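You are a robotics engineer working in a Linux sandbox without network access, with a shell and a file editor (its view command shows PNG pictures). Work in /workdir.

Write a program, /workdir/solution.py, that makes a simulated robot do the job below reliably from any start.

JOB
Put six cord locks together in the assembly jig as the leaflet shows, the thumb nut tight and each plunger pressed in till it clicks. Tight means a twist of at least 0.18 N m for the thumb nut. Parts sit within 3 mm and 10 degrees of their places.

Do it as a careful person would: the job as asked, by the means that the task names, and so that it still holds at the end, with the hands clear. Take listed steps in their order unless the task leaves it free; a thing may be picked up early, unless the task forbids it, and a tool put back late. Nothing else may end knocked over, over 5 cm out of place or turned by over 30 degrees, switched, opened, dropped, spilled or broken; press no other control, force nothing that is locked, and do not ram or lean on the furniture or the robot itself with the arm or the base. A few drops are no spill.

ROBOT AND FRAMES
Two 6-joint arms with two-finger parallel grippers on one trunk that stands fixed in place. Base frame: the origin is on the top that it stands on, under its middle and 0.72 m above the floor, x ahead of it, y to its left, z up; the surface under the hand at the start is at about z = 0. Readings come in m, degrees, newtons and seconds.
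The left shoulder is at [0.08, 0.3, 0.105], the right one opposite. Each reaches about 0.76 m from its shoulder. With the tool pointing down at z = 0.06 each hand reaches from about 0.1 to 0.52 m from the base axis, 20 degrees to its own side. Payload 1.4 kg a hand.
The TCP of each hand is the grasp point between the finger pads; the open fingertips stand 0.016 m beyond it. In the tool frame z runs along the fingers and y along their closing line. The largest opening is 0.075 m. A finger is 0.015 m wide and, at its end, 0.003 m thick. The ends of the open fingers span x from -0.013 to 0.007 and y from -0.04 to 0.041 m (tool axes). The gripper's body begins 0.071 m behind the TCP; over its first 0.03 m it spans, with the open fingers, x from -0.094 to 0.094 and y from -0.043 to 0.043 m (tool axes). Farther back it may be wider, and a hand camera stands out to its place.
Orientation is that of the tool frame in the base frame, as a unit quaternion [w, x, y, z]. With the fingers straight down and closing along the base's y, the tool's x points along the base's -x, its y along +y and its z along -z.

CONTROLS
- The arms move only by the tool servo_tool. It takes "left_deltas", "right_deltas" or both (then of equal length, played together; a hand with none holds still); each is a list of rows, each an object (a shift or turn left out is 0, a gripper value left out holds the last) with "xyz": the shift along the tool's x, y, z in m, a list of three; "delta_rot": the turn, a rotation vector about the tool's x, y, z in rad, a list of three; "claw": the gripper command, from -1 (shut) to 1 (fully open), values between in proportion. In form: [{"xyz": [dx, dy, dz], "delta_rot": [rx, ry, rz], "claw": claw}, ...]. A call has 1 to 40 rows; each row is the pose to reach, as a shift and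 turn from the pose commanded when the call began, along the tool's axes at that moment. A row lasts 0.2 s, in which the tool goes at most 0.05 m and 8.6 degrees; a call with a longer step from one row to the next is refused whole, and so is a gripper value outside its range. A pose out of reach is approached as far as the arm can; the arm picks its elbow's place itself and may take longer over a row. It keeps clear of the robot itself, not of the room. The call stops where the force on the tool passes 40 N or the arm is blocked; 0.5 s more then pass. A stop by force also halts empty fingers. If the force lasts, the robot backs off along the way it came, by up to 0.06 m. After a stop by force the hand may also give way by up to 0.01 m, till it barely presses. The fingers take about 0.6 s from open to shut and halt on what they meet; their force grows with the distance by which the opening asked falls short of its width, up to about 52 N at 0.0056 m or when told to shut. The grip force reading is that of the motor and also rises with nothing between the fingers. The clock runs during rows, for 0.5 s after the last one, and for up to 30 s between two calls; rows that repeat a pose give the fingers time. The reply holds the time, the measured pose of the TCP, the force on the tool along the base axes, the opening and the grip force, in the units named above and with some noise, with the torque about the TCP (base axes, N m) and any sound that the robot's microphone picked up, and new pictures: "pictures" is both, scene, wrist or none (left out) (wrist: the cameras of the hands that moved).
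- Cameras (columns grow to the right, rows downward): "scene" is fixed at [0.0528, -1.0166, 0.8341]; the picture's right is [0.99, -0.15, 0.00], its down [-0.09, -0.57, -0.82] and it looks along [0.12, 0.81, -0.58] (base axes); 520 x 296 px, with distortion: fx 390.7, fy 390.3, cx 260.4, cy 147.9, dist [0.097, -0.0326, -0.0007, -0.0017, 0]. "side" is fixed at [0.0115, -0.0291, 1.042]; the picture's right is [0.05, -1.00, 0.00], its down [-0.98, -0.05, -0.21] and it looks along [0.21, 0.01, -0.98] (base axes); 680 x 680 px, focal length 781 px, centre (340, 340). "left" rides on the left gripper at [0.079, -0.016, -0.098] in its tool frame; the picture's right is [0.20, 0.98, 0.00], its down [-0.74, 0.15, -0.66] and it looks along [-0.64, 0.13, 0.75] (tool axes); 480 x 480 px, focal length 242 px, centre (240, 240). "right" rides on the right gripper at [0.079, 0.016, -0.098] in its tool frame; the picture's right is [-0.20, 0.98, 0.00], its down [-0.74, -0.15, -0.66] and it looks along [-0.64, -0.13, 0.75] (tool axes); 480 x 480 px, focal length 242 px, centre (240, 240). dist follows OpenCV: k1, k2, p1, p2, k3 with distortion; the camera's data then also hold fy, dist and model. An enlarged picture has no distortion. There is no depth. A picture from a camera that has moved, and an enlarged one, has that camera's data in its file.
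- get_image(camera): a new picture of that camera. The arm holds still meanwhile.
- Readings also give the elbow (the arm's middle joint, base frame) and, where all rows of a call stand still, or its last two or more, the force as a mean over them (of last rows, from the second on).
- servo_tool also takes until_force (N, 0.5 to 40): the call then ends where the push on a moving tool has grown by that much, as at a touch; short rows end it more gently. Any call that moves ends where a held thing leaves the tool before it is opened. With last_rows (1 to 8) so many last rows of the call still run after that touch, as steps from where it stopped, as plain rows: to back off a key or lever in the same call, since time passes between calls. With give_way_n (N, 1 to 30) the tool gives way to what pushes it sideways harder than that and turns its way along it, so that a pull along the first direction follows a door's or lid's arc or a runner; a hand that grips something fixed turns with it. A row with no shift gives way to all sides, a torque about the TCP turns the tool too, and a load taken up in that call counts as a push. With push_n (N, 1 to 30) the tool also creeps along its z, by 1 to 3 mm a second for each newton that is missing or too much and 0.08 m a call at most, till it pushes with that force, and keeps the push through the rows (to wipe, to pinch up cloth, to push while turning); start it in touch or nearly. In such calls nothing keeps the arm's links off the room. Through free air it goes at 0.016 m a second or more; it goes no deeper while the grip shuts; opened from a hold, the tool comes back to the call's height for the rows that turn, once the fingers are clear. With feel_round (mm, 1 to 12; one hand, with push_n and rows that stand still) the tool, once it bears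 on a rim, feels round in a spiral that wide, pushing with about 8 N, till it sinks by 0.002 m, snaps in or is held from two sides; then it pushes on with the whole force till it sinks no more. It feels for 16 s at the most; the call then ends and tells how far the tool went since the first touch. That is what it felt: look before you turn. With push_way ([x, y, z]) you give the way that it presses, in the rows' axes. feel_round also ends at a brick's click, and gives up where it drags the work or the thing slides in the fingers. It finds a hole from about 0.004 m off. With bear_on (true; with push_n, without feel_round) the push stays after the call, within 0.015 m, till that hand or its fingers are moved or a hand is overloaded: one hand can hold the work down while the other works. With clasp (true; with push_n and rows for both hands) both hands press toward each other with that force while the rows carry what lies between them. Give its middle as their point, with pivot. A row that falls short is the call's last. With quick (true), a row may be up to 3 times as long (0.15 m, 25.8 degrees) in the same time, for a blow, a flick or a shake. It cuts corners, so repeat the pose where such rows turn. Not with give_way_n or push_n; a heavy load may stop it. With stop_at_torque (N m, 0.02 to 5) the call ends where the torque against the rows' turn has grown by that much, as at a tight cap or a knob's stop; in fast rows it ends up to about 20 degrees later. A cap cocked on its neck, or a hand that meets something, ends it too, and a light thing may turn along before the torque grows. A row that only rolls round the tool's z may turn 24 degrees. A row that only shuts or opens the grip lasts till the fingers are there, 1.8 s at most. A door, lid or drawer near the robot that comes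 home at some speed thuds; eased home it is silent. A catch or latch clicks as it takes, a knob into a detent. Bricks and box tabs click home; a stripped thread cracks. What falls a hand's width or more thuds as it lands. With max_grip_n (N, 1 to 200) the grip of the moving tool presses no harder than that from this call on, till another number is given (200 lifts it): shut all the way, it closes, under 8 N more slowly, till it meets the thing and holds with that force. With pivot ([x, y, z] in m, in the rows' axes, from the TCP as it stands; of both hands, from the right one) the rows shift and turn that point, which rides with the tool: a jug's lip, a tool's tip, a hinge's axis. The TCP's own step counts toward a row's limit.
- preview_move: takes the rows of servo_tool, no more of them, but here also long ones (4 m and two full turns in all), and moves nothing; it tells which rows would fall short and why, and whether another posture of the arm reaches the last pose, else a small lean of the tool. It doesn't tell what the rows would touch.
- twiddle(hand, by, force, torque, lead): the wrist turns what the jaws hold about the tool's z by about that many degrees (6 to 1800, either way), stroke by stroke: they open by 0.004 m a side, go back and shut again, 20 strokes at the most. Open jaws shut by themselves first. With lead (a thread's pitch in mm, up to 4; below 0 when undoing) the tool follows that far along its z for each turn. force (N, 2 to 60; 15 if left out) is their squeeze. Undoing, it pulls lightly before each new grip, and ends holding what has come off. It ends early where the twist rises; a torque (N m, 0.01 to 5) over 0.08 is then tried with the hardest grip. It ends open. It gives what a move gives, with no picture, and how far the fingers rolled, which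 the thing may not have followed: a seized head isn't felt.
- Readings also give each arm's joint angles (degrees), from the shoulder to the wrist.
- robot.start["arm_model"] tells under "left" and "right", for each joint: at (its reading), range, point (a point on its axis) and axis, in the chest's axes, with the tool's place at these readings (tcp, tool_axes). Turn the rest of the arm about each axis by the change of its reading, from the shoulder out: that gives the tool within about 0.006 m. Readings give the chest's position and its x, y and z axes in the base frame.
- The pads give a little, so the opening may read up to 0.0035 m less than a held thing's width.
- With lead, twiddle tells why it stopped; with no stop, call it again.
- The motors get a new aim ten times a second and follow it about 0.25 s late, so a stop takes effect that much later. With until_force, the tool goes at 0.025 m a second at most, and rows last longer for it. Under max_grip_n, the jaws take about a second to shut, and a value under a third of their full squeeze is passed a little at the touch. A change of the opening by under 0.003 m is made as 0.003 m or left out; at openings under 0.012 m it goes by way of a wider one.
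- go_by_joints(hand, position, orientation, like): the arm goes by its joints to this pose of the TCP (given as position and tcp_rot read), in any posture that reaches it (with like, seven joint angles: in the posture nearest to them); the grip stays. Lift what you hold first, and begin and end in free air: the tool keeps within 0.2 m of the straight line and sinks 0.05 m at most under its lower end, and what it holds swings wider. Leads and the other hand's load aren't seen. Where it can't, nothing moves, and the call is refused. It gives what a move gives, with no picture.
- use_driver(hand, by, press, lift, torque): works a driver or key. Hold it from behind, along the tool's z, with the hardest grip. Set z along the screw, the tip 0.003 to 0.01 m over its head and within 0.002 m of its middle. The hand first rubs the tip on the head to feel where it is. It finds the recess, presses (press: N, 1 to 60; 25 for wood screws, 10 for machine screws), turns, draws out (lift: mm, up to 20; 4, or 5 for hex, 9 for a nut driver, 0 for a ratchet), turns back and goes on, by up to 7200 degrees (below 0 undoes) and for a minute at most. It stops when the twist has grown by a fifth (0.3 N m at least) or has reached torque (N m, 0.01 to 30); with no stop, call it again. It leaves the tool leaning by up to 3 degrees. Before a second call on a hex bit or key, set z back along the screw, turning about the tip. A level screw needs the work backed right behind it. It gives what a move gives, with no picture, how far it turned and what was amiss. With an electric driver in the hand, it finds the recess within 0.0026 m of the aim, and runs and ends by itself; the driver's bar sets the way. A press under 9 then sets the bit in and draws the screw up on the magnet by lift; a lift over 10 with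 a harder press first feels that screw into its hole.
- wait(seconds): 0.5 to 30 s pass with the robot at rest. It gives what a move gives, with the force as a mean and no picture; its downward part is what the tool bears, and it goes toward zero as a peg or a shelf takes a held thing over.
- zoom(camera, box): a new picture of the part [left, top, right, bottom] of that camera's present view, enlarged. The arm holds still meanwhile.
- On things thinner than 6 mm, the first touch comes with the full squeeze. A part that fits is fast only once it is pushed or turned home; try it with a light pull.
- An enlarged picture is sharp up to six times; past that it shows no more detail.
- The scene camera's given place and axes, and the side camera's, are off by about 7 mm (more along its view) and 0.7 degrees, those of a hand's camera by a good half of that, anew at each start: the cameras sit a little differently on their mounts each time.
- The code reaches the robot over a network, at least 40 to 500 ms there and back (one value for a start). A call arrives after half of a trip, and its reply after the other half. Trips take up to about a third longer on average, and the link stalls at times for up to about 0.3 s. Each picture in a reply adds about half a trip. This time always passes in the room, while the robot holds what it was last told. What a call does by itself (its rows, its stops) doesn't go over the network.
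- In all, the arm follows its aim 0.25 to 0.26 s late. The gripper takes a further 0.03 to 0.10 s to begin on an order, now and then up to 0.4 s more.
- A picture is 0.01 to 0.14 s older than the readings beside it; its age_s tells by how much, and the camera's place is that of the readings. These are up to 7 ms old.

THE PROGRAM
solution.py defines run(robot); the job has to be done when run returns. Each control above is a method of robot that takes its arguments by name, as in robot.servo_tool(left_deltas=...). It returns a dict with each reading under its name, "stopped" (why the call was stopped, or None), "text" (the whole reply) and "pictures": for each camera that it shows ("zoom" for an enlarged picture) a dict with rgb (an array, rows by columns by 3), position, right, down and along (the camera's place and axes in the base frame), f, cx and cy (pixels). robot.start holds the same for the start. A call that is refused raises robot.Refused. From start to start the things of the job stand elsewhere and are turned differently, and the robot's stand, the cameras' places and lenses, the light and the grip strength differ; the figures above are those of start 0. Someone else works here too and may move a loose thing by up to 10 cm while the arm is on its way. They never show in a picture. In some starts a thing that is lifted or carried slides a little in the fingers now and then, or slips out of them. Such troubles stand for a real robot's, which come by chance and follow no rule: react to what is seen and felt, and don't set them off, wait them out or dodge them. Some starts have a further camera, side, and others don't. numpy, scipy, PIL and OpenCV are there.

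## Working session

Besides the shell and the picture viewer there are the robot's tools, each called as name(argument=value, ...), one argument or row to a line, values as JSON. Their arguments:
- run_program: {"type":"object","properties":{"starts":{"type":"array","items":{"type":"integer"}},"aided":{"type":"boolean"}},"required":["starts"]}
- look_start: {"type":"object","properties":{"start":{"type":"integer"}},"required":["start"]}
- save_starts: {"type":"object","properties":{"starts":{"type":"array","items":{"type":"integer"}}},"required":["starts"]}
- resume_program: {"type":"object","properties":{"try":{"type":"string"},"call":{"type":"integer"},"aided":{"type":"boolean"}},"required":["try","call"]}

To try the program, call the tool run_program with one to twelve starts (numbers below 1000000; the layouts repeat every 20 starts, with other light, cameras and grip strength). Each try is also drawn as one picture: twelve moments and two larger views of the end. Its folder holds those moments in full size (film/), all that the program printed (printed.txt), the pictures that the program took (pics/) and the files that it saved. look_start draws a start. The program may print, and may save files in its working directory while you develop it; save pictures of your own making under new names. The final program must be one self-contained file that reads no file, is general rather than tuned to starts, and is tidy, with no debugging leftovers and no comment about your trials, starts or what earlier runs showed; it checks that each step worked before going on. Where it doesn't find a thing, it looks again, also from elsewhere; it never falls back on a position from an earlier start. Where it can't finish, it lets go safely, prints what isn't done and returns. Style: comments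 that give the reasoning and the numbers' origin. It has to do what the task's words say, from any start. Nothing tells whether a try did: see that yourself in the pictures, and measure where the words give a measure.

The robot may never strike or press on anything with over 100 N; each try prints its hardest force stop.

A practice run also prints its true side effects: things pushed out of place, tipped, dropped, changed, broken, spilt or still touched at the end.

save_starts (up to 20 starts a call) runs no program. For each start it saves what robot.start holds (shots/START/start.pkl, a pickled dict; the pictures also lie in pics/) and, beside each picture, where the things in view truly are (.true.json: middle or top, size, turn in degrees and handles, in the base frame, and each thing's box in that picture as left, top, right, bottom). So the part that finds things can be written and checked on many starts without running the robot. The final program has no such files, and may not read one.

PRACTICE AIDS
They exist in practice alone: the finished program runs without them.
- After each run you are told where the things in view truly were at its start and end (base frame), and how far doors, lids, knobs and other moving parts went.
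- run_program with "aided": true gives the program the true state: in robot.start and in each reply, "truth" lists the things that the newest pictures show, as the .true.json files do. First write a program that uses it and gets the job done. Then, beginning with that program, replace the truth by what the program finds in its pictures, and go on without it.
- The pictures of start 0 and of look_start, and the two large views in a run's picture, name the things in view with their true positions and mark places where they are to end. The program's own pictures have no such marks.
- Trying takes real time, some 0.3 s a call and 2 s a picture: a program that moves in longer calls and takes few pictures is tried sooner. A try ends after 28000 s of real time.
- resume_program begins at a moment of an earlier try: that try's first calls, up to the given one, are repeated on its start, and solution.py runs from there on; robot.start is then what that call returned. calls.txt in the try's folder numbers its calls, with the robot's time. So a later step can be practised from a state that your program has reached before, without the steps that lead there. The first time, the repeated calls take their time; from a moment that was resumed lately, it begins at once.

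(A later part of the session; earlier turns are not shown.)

```bash
cd /workdir && cat src/k_bench.py src/l_hands.py
```

```text
# ---------------------------------------------------------------------------------------------
# Looking round the bench
# ---------------------------------------------------------------------------------------------

# Postures of the left arm (the right one mirrors them) from which its half of the bench is seen
# from several sides. In them and between them it stays 95 mm above the bench and off the stands.
SURVEY = np.array([
    [8, -30, 38, -14, 20, -60], [-42, -10, 34, -6, 28, -74], [-4, -24, 36, -8, 26, -80],
    [-10, 22, 4, -24, 36, -90], [-42, 20, 0, -10, 42, -106], [-56, 40, -38, -6, 8, -52],
    [-74, -2, 24, -8, 10, -54], [-68, -27, 27, -14, 4, 100], [-18, -22, 38, -14, -20, 62],
    [4, -12, 40, -44, -42, 108], [-58, -4, 22, -26, -18, 94], [-34, 38, -38, -6, -8, 110],
    [2, 24, -6, -10, -40, 88], [12, 18, -2, -14, -14, 80]]) * DEG


def fit_bar(views, blues, place, reach):
    """Moves the bar's pose so that its rims lie on the edges within so many pixels, in all views."""
    matches = []
    for view, blue in zip(views, blues):
        points, normals, _ = BAR.edges(view, place)
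        pixels = view.pixels(carry(place, points))
        offsets, rise = steepest_rise(-smooth(blue, reach / 8), pixels, normals, reach)
        seen = pixels + offsets[:, None] * normals
        good = (rise > .8 / (reach + 8)) & (sample(view.open_part(3), seen) == 1)
        good &= (abs(points[:, :2]) > [17, 137]).any(1)
        matches.append((view, points[good], seen[good], normals[good]))

    def misfits(six):
        return np.concatenate([((view.pixels(carry(place @ nudge(six), points)) - seen) * normals).sum(1)
                               for view, points, seen, normals in matches]) / (reach / 4)

    return place @ nudge(solve(misfits, np.zeros(6), np.zeros(6), np.r_[[10 * DEG] * 3, 10, 10, 10], 5))


def find_bar(views):
    """It mostly lies flat on the bench, but after a fall it may lie aslant on other things."""
    blues, found = [blueness(view) for view in views], []
    for height in (BAR_HEIGHT, BAR_TOP):
        blue = top_view(views, blues, map_points(2, height))
        found.append((*best_rectangle(blue, 1 - blue, 2, *np.ptp(BAR.points, axis=0)[:2]), height))
    if max(found)[0] < .2:
        raise Trouble("the keeper bar isn't to be seen")
    place = flat(*max(found)[1:])
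    for reach in (24, 16, 12, 8, 5, 3):
        place = fit_bar(views, blues, place, reach)
    place = shift(1.7 * Z) @ place      # the full blue ends a little inside the far rims
    note('barfit', np.array(found)[:, 0], origin(place), place[2, :2] / DEG, yaw_of(place) / DEG)
    if carry(place, BAR.points)[:, 2].max() < BAR_HEIGHT + 3:
        return flat(*place[:2, 3], yaw_of(place), BAR_HEIGHT)
    return place


def specks(unlike):
    """How far each small spot stands out from what is around it. The mat shows through a spring."""
    rise = cv2.morphologyEx(smooth(np.minimum(unlike, .3), 1.8), cv2.MORPH_TOPHAT, np.ones((15, 15)))
    return cv2.dilate(rise * (rise == cv2.dilate(rise, disc(9))), disc(3))


class Bench:
    """The two arms and what they know of the bench. One arm works while the other is parked."""

    def __init__(self, robot):
        self.robot = robot
        self.arms = [Arm(robot, hand) for hand in SIDE]
        self.calibration = self.scene = None
        self.surveys = 0
        self.stains = np.zeros(MAP_SIZE[::-1], bool)    # patches that turned out to be no part

    def make_way_for(self, arm):
        for other in self.arms:
            if other is not arm:
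                self.park(other)

    def travel(self, arm, joints, gap=None, load=NO_LOAD, without=()):
        """The fingers make the way at the narrower of their present gap and the new one."""
        self.make_way_for(arm)
        if gap and gap < arm.gap - 3:
            arm.set_fingers(gap)
        arm.follow(plan_way(self.scene, self.scene.solids(without), arm, joints, arm.gap, load), gap)

    def park(self, arm):
        parked = PARKED * arm.mirror
        if abs(arm.joints - parked).max() > 4 * DEG:
            arm.follow(plan_way(self.scene, self.scene.solids(), arm, parked, arm.gap)
                       if self.scene else joint_steps(arm.joints, parked))

    def survey(self, fingertips=None):
        """Pictures of the whole bench. Close-ups of the fingertips go into a dict, if one is given."""
        views = []
        self.surveys += 1       # each takes its close-ups from other postures than the last
        for arm in self.arms:
            self.make_way_for(None)
            for count, joints in enumerate(SURVEY * arm.mirror):
                arm.follow(joint_steps(arm.joints, joints), WIDEST, pictures='wrist')
                views.append(View(arm, arm.reply['pictures'][arm.hand]))
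                if fingertips is not None and count % 2 == self.surveys % 2:
                    for side, mark in TIP_MARKS.items():
                        column, row = (views[-1].pixels(carry(views[-1].tool, mark))[0] - 40).round()
                        box = [int(edge) for edge in (column, row, column + 80, row + 80)]
                        fingertips.setdefault((arm, side), []).append(arm.view(box))
            arm.follow(joint_steps(arm.joints, PARKED * arm.mirror))
        for view in views:
            view.place()        # by the cameras' mounts as they are known now
        return views

    def get_bearings(self):
        fingertips = {}
        views = self.survey(fingertips)
        note('SURVEY', self, views, fingertips)
        self.calibration = Calibration(self.arms, views, fingertips)
        self.calibration.fit()
        scene = Scene(self.calibration.fixtures)
        scene.parts.append(Part(BAR, find_bar(views)))
        scene.map_tall_things(views)
        self.scene = scene
        self.search(views, origin(self.arms[1].tool))
        if self.missing():      # it may have been moved meanwhile
            self.search(self.survey(), origin(scene.jig))

    def face(self, point, side):
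        """Turns a hand's camera on a point, as nearly as can be from that side. Returns the arm."""
        for arm in self.arms:
            camera = arm.tool @ arm.mount()
            x, y, z = carry(inverse(camera), point)[0]
            in_picture = abs(x) < .8 * z and -.8 * z < y < -.28 * z     # clear above the fingers
            if in_picture and sight_cost(self.scene, camera[None], point, side)[0] < 10:
                return arm
        arm, joints = plan_look(self.scene, self.arms, point, side)
        self.travel(arm, joints, WIDEST)
        return arm

    def look(self, point, side=None):
        return self.face(point, side).close_up(point, 46)

    def look_round(self, point):
        views = []
        for side in (None, *unit(np.array([[-1, 1, 1.2], [1, 1, 1.2], [1, -1, 1.2], [-1, -1, 1.2]]))):
            with suppress(Trouble):
                views.append(self.look(point, side))
        return views

    def missing(self):
        return [shape for shape, places in PLACES.items()
                if sum(part.shape is shape for part in self.scene.parts) < len(places)]

    def inspect(self, point, reach=12):
        """Looks closely for a missing part near a point, notes it, and tells whether it was there."""
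        scene, floor = self.scene, self.scene.floor(point)
        # On the keeper bar, a dark part stands out from the holes only when seen aslant.
        side = unit(Z + .6 * scene.jig[:3, 1]) if floor > POST_TOP else None
        try:
            view = self.look(np.r_[point[:2], floor + 7], side)
        except Trouble:
            return False
        shape, place, share = recognise(view, point, floor, WAYS_TO_LIE, reach, scene.credible)
        if shape and scene.floor(Part(shape, place).middle) != floor:
            point = Part(shape, place).middle
            shape, place, share = recognise(view, point, scene.floor(point), [shape], reach, scene.credible)
        if shape is BALL and BALL in self.missing() and (share < .7 or tilt_of(place) > DEG):
            views = self.look_round(origin(place)) or [view]
            place = rolled_ball(views, origin(place))
            note('rolled', origin(place), tilt_of(place) / DEG, self.robot.near('ball', origin(place)), views=(views, BALL, place))
        note('inspect', point, floor, shape and (shape.name, Part(shape, place).middle, tilt_of(place) // DEG, round(share, 2)), view=(view, shape, place))
        if shape in self.missing():
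            part = Part(shape, scene.off_walls(shape, place))
            if all(length((part.middle - other.middle)[:2]) > 6
                   for other in scene.parts if other.shape is part.shape):
                scene.parts.append(part)
                return True
        return False

    def inspect_all(self, spots):
        for spot in spots:
            if self.missing():
                self.inspect(spot)

    def unexplained(self, marked):
        """Points in the marked patches (a 1 mm map) that no known thing accounts for."""
        points, left = map_points(1, 0)[marked], np.zeros(marked.shape, np.uint8)
        left[marked] = beside(self.scene.solids(), points).min(1) > 2.5
        depth = smooth(cv2.distanceTransform(left, cv2.DIST_L2, 5), 1)
        return map_points(1, 0)[(depth > 1.3) & (depth == cv2.dilate(depth, disc(9)))]

    def inspect_patches(self, marked, at):
        """Goes from patch to patch, one arm's side first, as long as parts are missing."""
        marked = marked & ~self.stains
        while self.missing() and len(spots := self.unexplained(marked)):
            at = min(spots, key=lambda spot: length(spot - at) + 300 * (spot[1] * at[1] < 0))
            apart = length(map_points(1, 0) - at)
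            marked &= apart > 8
            if not self.inspect(at, 10):
                self.stains |= apart < 10

    def search(self, views, near, everywhere=False):
        """Finds what is missing, the clearest patches first. Steel doesn't show from afar on pale
        things, so the tray's pockets and the jig's tabs are looked at from close by."""
        scene, points = self.scene, map_points(1, 4)
        x, y = points[..., 0], points[..., 1]
        unlike = least_unlike_mat(views, points)
        # The bench ends just behind the mast, so what runs off the near side of the map is the floor.
        beyond = np.logical_and.accumulate((unlike > .05) & (x < 10), axis=1)
        unlike *= (cv2.dilate(beyond.astype(np.uint8), disc(5)) == 0) & (length(points) > 58)
        scene.parts = [part for part in scene.parts if part.fitted or part.shape is BAR
                       or unlike[length(points - part.middle * [1, 1, 0]) < 6].max(initial=0) > .06]
        if BAR in self.missing():
            scene.parts.append(Part(BAR, find_bar(views)))
        unlike[unlike > .95] = 0
        aside = scene.off_tall_things(points)
        off_plates = (x > 118) | (abs(abs(y) - 300) > 125)
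        likely = everywhere | (x > 10) & (x < 540) & off_plates
        self.inspect_patches((unlike > .085) & (aside > 20) & likely, near)
        self.inspect_patches((specks(unlike) > (.018 if everywhere else .035)) & (aside > 3) & likely, near)
        self.inspect_all(carry(scene.fixtures['ball tray'], np.outer(TRAY_POCKETS, Y)))
        self.inspect_all(carry(scene.jig, [[0, -150, 0], [0, 150, 0]]))
        self.inspect_patches((unlike > .07) & (aside > (-4 if everywhere else 3)) & likely, near)

    def comb(self):
        """The last resort: a new search, then close-ups all over the jig, the trays and the bar."""
        self.stains[:] = False
        self.search(self.survey(), origin(self.scene.jig), everywhere=True)
        spots = map_points(20, 0).reshape(-1, 3)
        solids = self.scene.solids([part for part in self.scene.parts if part.shape is not BAR])
        spots = spots[beside(solids, spots).min(1) < 12]
        self.inspect_all(sorted(spots, key=lambda spot: spot[0] < 118))     # the arms' plates last

    def find_again(self, part):
        """Looks for a part that was set down or lost: where it should be, then everywhere."""
        self.scene.parts.remove(part)
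        if part.shape is BAR or not self.inspect(part.middle, 14):
            self.search(self.survey(), part.middle)
        if part.shape not in self.missing():
            self.scene.parts[-1].failures = part.failures
# ---------------------------------------------------------------------------------------------
# Picking up, carrying, lining up, letting go
# ---------------------------------------------------------------------------------------------

DOUBT = 3       # a hand knows its place to about 1.5 mm sideways and 0.5 mm in height
SQUEEZE = {BALL: 20, BAR: 30, NUT: 40, SPRING: 10, PLUNGER: 25}     # N
# How deep a part is in its place when it is let go, and how much too high it may be by then.
ENTRY = {BALL: (6, 5), BAR: (16, 3.5), NUT: (7, 3.5), SPRING: (4.5, 2), PLUNGER: (6, 2.5)}
STIFFNESS = 3       # N for each mm that a hand is pushed off its aim


def raised(poses, height):
    return shift(height * Z) @ poses


def at_height(place, height):
    return raised(place, height - place[2, 3])


def bounding_balls(shape):
    if shape is BAR:
        return np.vstack([beads([x, -133, -5.5], [x, 133, -5.5], 6.5) for x in (-12.5, 0, 12.5)])
    return np.r_[shape.middle, length(shape.points - shape.middle).max()][None]


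class Carry:
    """One hand taking one part from where it lies to where a move lets it go."""

    def __init__(self, bench, part, move):
        self.bench, self.part, self.move = bench, part, move
        self.scene, self.arm, self.shape = bench.scene, move.arm, part.shape
        self.held = None        # the part's pose in the tool's frame
        self.picked_at = None
        self.arm.heard_click = False
        self.offset = np.eye(4)     # what the jig's rims show the hand's reading to be off by

    def opening(self, tool):
        """A gap that shares the room fairly between the part and its neighbours."""
        solids = self.scene.solids([self.part])
        spares = np.arange(3, 13)
        rooms = [self.scene.room(moved(tool, fingers(self.move.width + s)), solids) for s in spares]
        return self.move.width + spares[np.argmax(np.minimum(rooms, spares / 2) + spares / 50)]

    def picture(self, place):
        if self.shape is BAR:
            return self.arm.view()
        return self.arm.close_up(carry(place, self.shape.middle)[0], 42)

    def track(self):
        """Finds the part again below the open hand."""
        view, place = self.picture(self.part.place), self.part.place
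        score, place = (1, place) if self.shape is BAR else match(view, self.shape, [place], 7, DOUBT)[0]
        share, place = settled(view, self.shape, place, DOUBT)
        note('track', score, share, origin(place) - origin(self.part.place), view=(view, self.shape, place))
        if score > .42 and share > .3:
            self.part.place = place
        elif self.scene.sight_room(self.part.middle, view.camera) > 2:     # else something hides it
            raise Trouble(f"the {self.shape.name} isn't where it was")

    def home_in(self, height, within):
        """Backlash swallows part of a small move, so the hand looks again after each."""
        for _ in range(4):
            self.track()
            tool = raised(self.part.place @ self.move.grip, height)
            if length((origin(tool) - origin(self.arm.tool))[:2]) < within:
                break
            self.arm.reach(tool)

    def pick(self):
        arm, part, grip = self.arm, self.part, self.move.grip
        above = arm.joints_for(raised(part.place @ grip, HOVER))
        self.bench.travel(arm, above, self.opening(part.place @ grip))
        self.home_in(HOVER - 4, 1.2)
        arm.reach(raised(part.place @ grip, 2.5), step=8)
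        arm.settle(part.place @ grip, .8)
        self.home_in(0, 1.2)
        note('down', origin(arm.tool) - origin(part.place @ grip))
        held = inverse(arm.tool) @ part.place
        arm.set_fingers(0, SQUEEZE[self.shape])
        self.held = shift(Y * (inverse(grip) - held)[1, 3]) @ held      # the fingers centre it
        self.check_hold()
        self.picked_at = arm.tool
        arm.reach(raised(arm.tool, HOVER))
        self.check_hold()

    def check_hold(self):
        """For a move to a free spot any hold will do."""
        if self.arm.gap < 3 or self.move.last and not -4 < self.arm.gap - self.move.width < 2.5:
            raise Trouble(f"the fingers don't have the {self.shape.name}")

    def fit_hold(self, view, place):
        if self.shape is not BAR:
            place = match(view, self.shape, [place], 4, DOUBT)[0][1]
        spread = [.05, .05, .01] if self.shape is NUT else [1.5, 4, 4]    # the nut's tilt hardly shows
        fit = refine_any_spin if self.move.last else refine
        return fit(view, self.shape, place, spread, DOUBT, view.tool[:3, :3])

    def see_hold(self):
        """Measures how the part sits in the fingers."""
        self.check_hold()
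        view = self.picture(self.arm.tool @ self.held)
        place = view.tool @ self.held
        if self.shape is SPRING:
            # A small lean hardly shows, so another one than before has to match clearly better.
            leans = turn(view.tool[:3, 1], np.array([0, -8, 8, -16, 16, -26, 26]) * DEG, origin(place))
            share, place = max(match(view, SPRING, leans @ place, 4, DOUBT),
                               key=lambda found: found[0] - .25 * tilt_of(inverse(place) @ found[1]))
        else:
            swings = turn(view.tool[:3, 1], np.arange(-90, 91, 15) * DEG, carry(place, HEAD * Z)[0]) @ place
            share, place = self.fit_hold(view, place)
            if self.shape is PLUNGER and share < .6:    # a knock swings it about its round head
                share, place = max((self.fit_hold(view, swing) for swing in swings), key=lambda fit: fit[0])
        note('hold', self.arm.gap, share, carry(inverse(view.tool) @ place - self.held, self.shape.middle)[0], rotation_vector(inverse(view.tool) @ place @ inverse(self.held)) / DEG, view=(view, self.shape, place))
        if share < .3:
            raise Trouble(f'the {self.shape.name} has slid in the fingers')
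        self.held = inverse(view.tool) @ place

    def go_over(self, place):
        load = moved(self.held, bounding_balls(self.shape))
        self.bench.travel(self.arm, self.arm.joints_for(self.tool_for(place)), None, load, [self.part])
        self.check_hold()

    def approach(self, place):
        """Goes to a pose over the jig and measures the hold. A spring or a plunger is measured
        just beside the jig, where neither the bar nor a dark ball lies behind it in the picture."""
        if self.shape not in (SPRING, PLUNGER):
            self.go_over(place)
            self.see_hold()
            return
        stops = shift(np.outer([-45, 45, 0], self.scene.jig[:3, 0])) @ place
        joints = self.arm.joints_for(stops @ inverse(self.held))
        room = arm_room(self.scene, self.scene.solids([self.part]), self.arm, joints, self.arm.gap)
        self.go_over(stops[np.argmax(room.round())])
        self.see_hold()
        if tilt_of(self.held) < 145 * DEG:
            raise Trouble(f'the {self.shape.name} has swung in the fingers')
        self.go_over(place)

    @property
    def place(self):
        return self.offset @ self.arm.tool @ self.held

    def tool_for(self, place):
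        """The hand rights a part that sits askew in the fingers, as far as its joints and the bench allow."""
        planned = pose(inverse(self.move.grip)[:3, :3], origin(self.held))
        holds = np.concatenate([[self.held], between(self.held, planned, 6)])
        tools = inverse(self.offset) @ place @ inverse(holds)
        room = np.minimum(joint_room(self.arm.joints_for(tools)) / DEG - 2.5, headroom(tools))
        return tools[np.minimum(room, 0).argmax()]

    def line_up(self, place):
        """Brings the held part to a pose over the jig, going by the jig's rims in the picture.
        A short last step leaves the joints as they will be on the way down."""
        self.arm.reach(self.tool_for(raised(place, 2)))
        for attempt in range(7):
            self.arm.close_in(self.tool_for(place), max(attempt - 1, 0))
            self.offset = self.bench.calibration.locate(self.arm.view())
            off = origin(self.place) - origin(place)
            note('line', off, rotation_vector(self.place @ inverse(place)) / DEG)
            if length(off[:2]) < .6 and abs(off[2]) < 2:
                break
        self.check_hold()

    def is_at(self, place, slack, free_force):
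        """A hand that presses has given way by more than its joints show, so the force counts too."""
        off = origin(self.place) - origin(place)
        note('at', off, self.arm.force - free_force)
        return length(off[:2]) < 2 and off[2] + (self.arm.force - free_force) / STIFFNESS < slack

    def insert(self):
        """Takes the part into its place in the jig and lets it go there."""
        arm, goal, (depth, slack) = self.arm, self.move.release, ENTRY[self.shape]
        for _ in range(1 if self.shape is NUT else 3):      # a nut that jams tips in the fingers
            self.approach(raised(goal, max(HOVER, depth + 14)))
            self.line_up(raised(goal, depth + 3))
            free_force = arm.force
            # Many small steps shake a part off a rim; the aim lies a little too low, to press.
            arm.send(arm.joints_for(between(arm.tool, raised(self.tool_for(goal), -1.5), 10)))
            if self.shape in (BALL, NUT):
                self.see_hold()
            if self.is_at(goal, slack, free_force):
                self.let_go()
                return
            arm.reach(raised(arm.tool, HOVER))
        raise Trouble(f"the {self.shape.name} doesn't go in")

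    def let_go(self):
        self.part.place, self.held = self.place, None
        self.arm.set_fingers(max(self.opening(self.arm.tool), self.arm.gap + 4))
        self.arm.reach(raised(self.arm.tool, HOVER))

    def set_down(self):
        self.go_over(raised(self.move.release, HOVER))
        with suppress(Trouble):
            self.see_hold()
        tool = self.tool_for(self.move.release)
        lowest = carry(tool @ self.held, self.shape.points)[:, 2].min()
        tool = raised(tool, max(.2 - lowest, -headroom(tool[None])[0]))
        with suppress(Trouble):
            for height in (6, 3, 1.5, 0):
                self.arm.reach(raised(tool, height), step=8)
                if self.arm.lag[2] < -2.5:      # it has touched down early
                    self.arm.ease()
                    break
        self.let_go()

    def give_up(self):
        """Frees the hand. What it has lifted and still holds goes back to where it came from."""
        if self.held is None:
            self.arm.reach(raised(self.arm.tool, HOVER))
            return
        if self.picked_at is not None and self.arm.gap > 3:
            with suppress(Trouble):
                self.arm.reach(raised(self.arm.tool, HOVER))
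                self.go_over(raised(self.picked_at, HOVER) @ self.held)
                self.arm.reach(raised(self.picked_at, 2), step=4)
        self.let_go()
```

```bash
cd /workdir && cat src/m_job.py
```

```text
# ---------------------------------------------------------------------------------------------
# The job
# ---------------------------------------------------------------------------------------------

MOUTH = SEAT + COLLAR       # the height of a seated ball's socket
KNURL = 38                  # fingertips at this height hold the nut all its way down the stud
# Where each kind of part is let go over its place: the yaws that fit, and heights with their costs.
RELEASES = {BALL: ((90, 270), ((SEAT + .5, 0), (SEAT + 3, 10))),      # a ball that drops may roll
            BAR: ((0, 180), ((BAR_TOP, 0),)),
            NUT: (range(0, 360, 15), ((STUD_TIP - 7, 0),)),
            SPRING: (range(90, 450, 15), ((MOUTH + .5, 0), (MOUTH + 2.5, 2))),
            PLUNGER: ((90, 270), ((MOUTH - 6, 0),))}
RESTS = {BALL: SEAT, BAR: BAR_TOP, NUT: STUD_TIP - 7, SPRING: SEAT - 3, PLUNGER: MOUTH - 6}
PATIENCE = 16       # so many things may go wrong before the next part is done


class Job(Bench):
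    def __init__(self, robot):
        super().__init__(robot)
        self.luck = np.random.default_rng(0)
        self.checks = {BALL: self.ball_sits, BAR: self.bar_sits, NUT: self.nut_sits,
                       SPRING: self.spring_sits, PLUNGER: self.plunger_sits}
        self.fasteners = {NUT: self.screw_down, PLUNGER: self.press_in}

    def do(self):
        patience, fewest = 3, np.inf
        while left := len(self.left_to_do()):
            if self.scene and left < fewest:
                patience, fewest = PATIENCE, left
            try:
                self.step()
                note('CHECKPOINT', self)
            except Trouble as trouble:
                note('TROUBLE', trouble)
                patience -= trouble.gravity
                if patience <= 0:
                    raise
                print(f'Having another go: {trouble}.')

    def step(self):
        """Works on the first thing in the leaflet that isn't done."""
        if not self.scene:
            self.get_bearings()
            return
        verb, shape, station = self.left_to_do()[0]
        if verb == 'fasten':
            self.fasten(self.fitted(shape)[station])
        elif shape is not BAR or all(map(self.still_sits, self.fitted(BALL).values())):
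            self.bring(shape)

    # -- the books --

    def parts(self, shape):
        return [part for part in self.scene.parts if part.shape is shape] if self.scene else []

    def loose(self, shape):
        return [part for part in self.parts(shape) if not part.fitted]

    def fitted(self, shape):
        return {part.station: part for part in self.parts(shape) if part.fitted}

    def vacant(self, shape):
        return [station for station in PLACES[shape] if station not in self.fitted(shape)]

    def left_to_do(self):
        return ([('fasten', shape, station) for shape in self.fasteners
                 for station, part in self.fitted(shape).items() if not part.fast]
                + [('fit', shape, station) for shape in PLACES for station in self.vacant(shape)])

    def seat(self, shape, station):
        return self.scene.jig @ flat(0, station, RELEASES[shape][0][0] * DEG, RESTS[shape])

    def has_arrived(self, part, station):
        """Whatever went before, only a look decides whether a part is in its place."""
        with suppress(Trouble):
            if self.checks[part.shape](self.seat(part.shape, station), part):
                part.place, part.station = self.seat(part.shape, station), station
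                return True
        return False

    def still_sits(self, part):
        if self.has_arrived(part, part.station):
            return True
        part.station = None
        self.find_again(part)
        raise Trouble(f'a {part.shape.name} has left its place')

    # -- getting parts to the jig --

    def next_part(self, shape):
        if not self.loose(shape):
            self.comb()
        if not self.loose(shape):
            raise Trouble(f'no {shape.name} is to be found', PATIENCE / 2)
        return min(self.loose(shape), key=lambda part: 1000 * (part.failures // 2)
                   + min(length(part.middle - origin(arm.tool)) for arm in self.arms))

    def plan(self, part):
        """The next move toward the nearest vacant place; after failures others count too."""
        jig, (yaws, heights) = self.scene.jig, RELEASES[part.shape]
        strays = [other.middle for other in self.scene.parts if not other.fitted and other is not part]
        places = sorted(self.vacant(part.shape), key=lambda y: length(carry(jig, y * Y)[0] - part.middle)
                        + 1000 * any(length((carry(jig, y * Y)[0] - stray)[:2]) < 18 for stray in strays))
        goals = [(jig @ flat(0, y, yaw * DEG, z), cost)
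                 for y in places[:1 + int(part.failures)] for yaw in yaws for z, cost in heights]
        for _ in range(8):
            move = Transfer(self.scene, self.arms, part, goals, self.luck).plan()
            note('move', part.shape.name, part.middle, move.cost, move.arm.hand, move.last, part.place[2, :3])
            self.make_way_for(move.arm)
            ends = move.arm.joints_for(np.array([part.place, move.release]) @ move.grip)
            if all(map(move.arm.allows_posture, ends)):
                return move
        raise Trouble(f"the robot's body is in the way of the {part.shape.name}")

    def bring(self, shape):
        """Makes one move with one part, and finds out where that has left it."""
        part, hand = self.next_part(shape), None
        try:
            hand = Carry(self, part, self.plan(part))
            hand.pick()
            if hand.move.last:
                hand.insert()
            else:
                hand.set_down()
        except Trouble:
            part.failures += 1
            if hand:
                with suppress(Trouble):
                    hand.give_up()
                self.account_for(hand)
            else:
                self.find_again(part)
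            raise
        part.failures += 1 if hand.move.last else .25
        self.account_for(hand)
        if not part.fitted and (hand.move.last or part.failures > 4):
            raise Trouble(f"the {shape.name} hasn't stayed as it was put")

    def account_for(self, hand):
        part = hand.part
        station = round((inverse(self.scene.jig) @ hand.move.release)[1, 3])
        if hand.move.last and hand.picked_at is not None and self.has_arrived(part, station):
            part.fast = part.shape is PLUNGER and hand.arm.heard_click
            return
        self.find_again(part)
        # A spring that slipped may have dropped into any socket.
        if part.shape is SPRING and SPRING in self.missing():
            if any(self.has_arrived(part, station) for station in self.vacant(SPRING)):
                self.scene.parts.append(part)

    # -- checking that a part sits in its place --

    def stand_over(self, point, part, yaws=range(0, 360, 30)):
        """Brings a hand upright over a point of the jig, best with its camera looking along it.
        Returns the arm and the pose in which its fingertips would be at the point."""
        yaws, choices = np.array(yaws) * DEG, []
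        tools = flat(*point[:2], yaw_of(self.scene.jig) + yaws, point[2] + TIP) @ TOOL_DOWN
        for arm in self.arms:
            costs = (hand_cost(self.scene, self.scene.solids([part]), arm, tools, 0 * yaws)
                     + 6 * abs(np.cos(yaws)) + abs(arm.joints_for(tools) - arm.joints).max(1))
            choices += [(cost, arm, tool) for cost, tool in zip(costs, tools) if np.isfinite(cost)]
        for _, arm, tool in sorted(choices, key=lambda choice: choice[0])[:4]:
            with suppress(Trouble):
                self.travel(arm, arm.joints_for(raised(tool, 14)), 36)
                return arm, tool
        raise Trouble(f'no hand gets over the {part.shape.name}')

    def jig_view(self, arm, point):
        """A close-up of a point on the jig, set right by the jig's rims."""
        correction = self.calibration.locate(arm.view())
        view = arm.close_up(point, 42)
        view.camera = correction @ view.camera
        return view

    def measure(self, arm, shape, place, reach):
        """How far a part in the jig is shifted from a pose (infinitely if it isn't seen), and how far
        turned. The jig holds it sideways, so what the picture leaves open is put down to its height."""
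        view = self.jig_view(arm, carry(place, shape.middle)[0])
        found = match(view, shape, [place], reach, .3)[0][1]
        share, found = refine(view, shape, found, [10, 10, 20] if shape is BALL else [.01] * 3, .3)
        note('measure', share, origin(found) - origin(place), rotation_vector(found @ inverse(place)) / DEG, view=(view, shape, found))
        return (np.where(share > .4, origin(found) - origin(place), np.inf),
                rotation_vector(found @ inverse(place)))

    def ball_sits(self, seat, ball):
        """The pocket lets a ball's flats turn by 8 degrees. Two views aslant can outvote a doubtful one."""
        def looks_right(arm):
            off, turned = self.measure(arm, BALL, seat, 5)
            return length(off) < 2.5 and length(turned[:2]) < 5.5 * DEG and abs(turned[2]) < 10 * DEG

        sides = unit(Z + np.outer([.6, -.6], seat[:3, 1]))
        return (looks_right(self.stand_over(origin(seat) + COLLAR * Z, ball)[0])
                or all(looks_right(self.face(origin(seat), side)) for side in sides))

    def bar_sits(self, seat, bar):
        view = self.stand_over(origin(seat) + 16 * Z, bar)[0].view()
        self.calibration.locate(view)
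        share, found = refine(view, BAR, seat, [2, 2, 2], 1)
        note('bar', share, carry(found - seat, np.outer(PINS, Y)).ravel(), view=(view, BAR, found))
        return share > .4 and length(carry(found - seat, np.outer(PINS, Y))).max() < 3

    def nut_sits(self, seat, nut):
        """On the stud at any height, from just started to tight."""
        arm, _ = self.stand_over(origin(seat) + 16 * Z, nut)
        off, _ = self.measure(arm, NUT, raised(seat, -3), 7)
        return length(off[:2]) < 2 and abs(off[2]) < 6

    def spring_sits(self, seat, _):
        for side in (Z, unit(Z + .2 * seat[:3, 0]), unit(Z - .2 * seat[:3, 0])):
            mouth = origin(at_height(seat, MOUTH))
            view = self.jig_view(self.face(mouth, side), mouth)
            note('socket', coil_contrast(view, at_height(seat, SEAT)), view=(view, BALL, at_height(seat, SEAT)))
            if coil_contrast(view, at_height(seat, SEAT)) > .15:
                return True
        return False

    def plunger_sits(self, seat, plunger):
        """A head that doesn't show clearly in its place may only be leaning, so the fingers feel for it."""
        def look():
            top = origin(seat) + PLUNGER_LENGTH * Z
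            view = self.jig_view(self.stand_over(top, plunger)[0], top - 5 * Z)
            note('head', *head_height(view, seat), view=(view, PLUNGER, at_height(seat, head_height(view, seat)[0])))
            return head_height(view, seat)

        height, contrast = look()
        return (contrast > .4 and 19 < height < MOUTH - 4
                or self.stand_up(seat, plunger) and look()[0] < MOUTH - 2.5)

    def stand_up(self, seat, plunger):
        """A ball that has rolled in its pocket comes upright when its plunger is pinched both ways.
        Tells whether the fingers felt the plunger's round head both times."""
        def pinch(yaws):
            arm, tool = self.stand_over(origin(at_height(seat, PIN_TIP)), plunger, yaws)
            arm.reach(tool)
            arm.set_fingers(0, 45)
            note('pinch', arm.gap, origin(arm.tool) - origin(tool))
            felt = 10 < arm.gap < 13
            arm.set_fingers(36)
            arm.reach(raised(tool, HOVER))
            return felt

        return pinch([90, 270]) and pinch([0, 180])

    # -- fastening --

    def fasten(self, part):
        try:
            self.fasteners[part.shape](part)
        finally:
            self.still_sits(part)

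    def stroke(self, arm, nut):
        """Postures round the stud, clockwise from above, as far as the wrist and the room allow."""
        yaws = np.arange(0, 360, 7.5) * DEG
        joints = arm.joints_for(self.scene.jig @ flat(0, 0, yaws, KNURL + TIP) @ TOOL_DOWN)
        joints = joints[np.argsort(-joints[:, 5])]
        room = arm_room(self.scene, self.scene.solids([nut]), arm, joints, 36)
        blocked = (joint_room(joints) < 5 * DEG) | (room < 12)
        return max(np.split(joints, np.flatnonzero(blocked)), key=len)[1:]

    def screw_down(self, nut):
        """Runs the nut down with a light grip, which slips once it seats, and then tightens it."""
        arm = max(self.arms,
                  key=lambda arm: len(self.stroke(arm, nut)) - length(origin(arm.tool) - nut.middle) / 50)
        stroke = self.stroke(arm, nut)

        def grip_anew(squeeze):
            arm.set_fingers(36)
            arm.follow(stroke[abs(stroke[:, 5] - arm.joints[5]).argmin()::-1])
            arm.settle(arm.tool_at(stroke[0]), .8)
            arm.set_fingers(0, squeeze)
            if not 22 < arm.gap < 28:
                raise Trouble("the thumb nut isn't on its stud")

        def runs_freely():
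            grip_anew(14)
            for piece in np.array_split(stroke[1:], 2):
                arm.send(piece, stop_at_torque=.1)
                note('stroke', arm.twist, arm.gap, arm.stopped)
                if arm.stopped or arm.twist > .16:
                    return False
            return True

        def tightens():
            """The reading holds up to 0.12 N m of the joint's friction, so 0.38 leaves a margin over 0.18."""
            grip_anew(45)
            twists = []
            for joints in np.linspace(stroke[0], stroke[8], 25)[1:]:
                arm.send(joints[None])
                twists.append(arm.twist)
                note('tight', arm.joints[5] / DEG, twists[-1])
                if sum(twists[-2:]) / 2 > .38:
                    return True
            return False

        self.travel(arm, arm.joints_for(raised(arm.tool_at(stroke[0]), HOVER)), 36, without=[nut])
        arm.reach(arm.tool_at(stroke[0]))
        try:
            if not any(not runs_freely() and tightens() for _ in range(16)):
                raise Trouble("the thumb nut doesn't get tight")
        finally:
            arm.set_fingers(36)
            arm.reach(raised(arm.tool, HOVER))
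        nut.place = at_height(nut.place, BAR_TOP)
        if self.measure(arm, NUT, nut.place, 5)[0][2] > 3:
            raise Trouble("the thumb nut isn't down on the bar")
        nut.fast = True

    def press_in(self, plunger):
        """Presses on a plunger with the shut fingertips, a little harder each time, till it clicks.
        It lets off if the plunger leans away, before its ball can roll over."""
        arm, tool = self.stand_over(origin(plunger.place) + PLUNGER_LENGTH * Z, plunger)
        arm.set_fingers(0, 20)
        tool = inverse(self.calibration.locate(arm.view())) @ tool
        arm.settle(raised(tool, 5), 1)
        arm.heard_click, aim = False, raised(tool, -3)
        for force in range(0, 37, 3):
            joints = arm.joints_for(aim)
            arm.send((joints - force * give_under_push(joints))[None])
            drift = carry(arm.tool - tool, TIP * Z)[0] * [1, 1, 0]
            note('press', force, carry(arm.tool - tool, TIP * Z)[0], arm.force, arm.heard_click)
            if arm.heard_click or arm.stopped or length(drift) > 3.5:
                break
            aim = shift(-drift) @ aim
        arm.send(arm.joints_for(np.array([tool, raised(tool, 14)])))
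        plunger.fast = arm.heard_click
        if not plunger.fast:
            raise Trouble("the plunger hasn't clicked", 2)


def run(robot):
    job = Job(robot)
    try:
        job.do()
        print('All six cord locks are put together.')
    except Trouble as trouble:
        left = [f'{verb} the {shape.name} {station} mm along the jig'
                for verb, shape, station in job.left_to_do()]
        print(f"Stopped: {trouble}. Still to do: {', '.join(left)}.")
    for arm in job.arms * 4:    # an arm that is held up tries another way
        with suppress(Trouble):
            job.park(arm)
```

```bash
cd /workdir && du -sh runs/* | awk '{split($2,a,"_"); print a[1]}' | uniq | tr '\n' ' '; du -sh runs; for d in runs/0[0-3]* runs/04[0-7]*; do rm -rf $d/pics; done; df -h . | tail -1
```

```text
runs/010 runs/011 runs/012 runs/013 runs/014 runs/015 runs/016 runs/017 runs/018 runs/019 runs/020 runs/021 runs/022 runs/023 runs/024 runs/025 runs/026 runs/027 runs/028 runs/029 runs/030 runs/031 runs/032 runs/033 runs/034 runs/035 runs/036 runs/037 runs/038 runs/039 runs/040 runs/041 runs/042 runs/043 runs/044 runs/045 runs/046 runs/047 runs/048 runs/049 runs/050 runs/052 runs/053 runs/054 runs/055 39G	runs
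/dev/vda        252G   38G   44G  47% /
```

```bash
cd /workdir && du -sh runs/053_start225005/* | sort -h | tail -6; du -sh runs/0[0-4]* | sort -h | tail -5; du -sh runs/040*/* | sort -h | tail -3
```

```text
1.4M	runs/053_start225005/film.png
2.8M	runs/053_start225005/film
20M	runs/053_start225005/ck
38M	runs/053_start225005/s.pkl
79M	runs/053_start225005/pics
91M	runs/053_start225005/v
368M	runs/049_start41227
396M	runs/044_start234
400M	runs/049_start85613
405M	runs/049_start63471
408M	runs/049_start30106
32K	runs/040_start212/replies.txt
868K	runs/040_start212/film.png
3.1M	runs/040_start212/film
```

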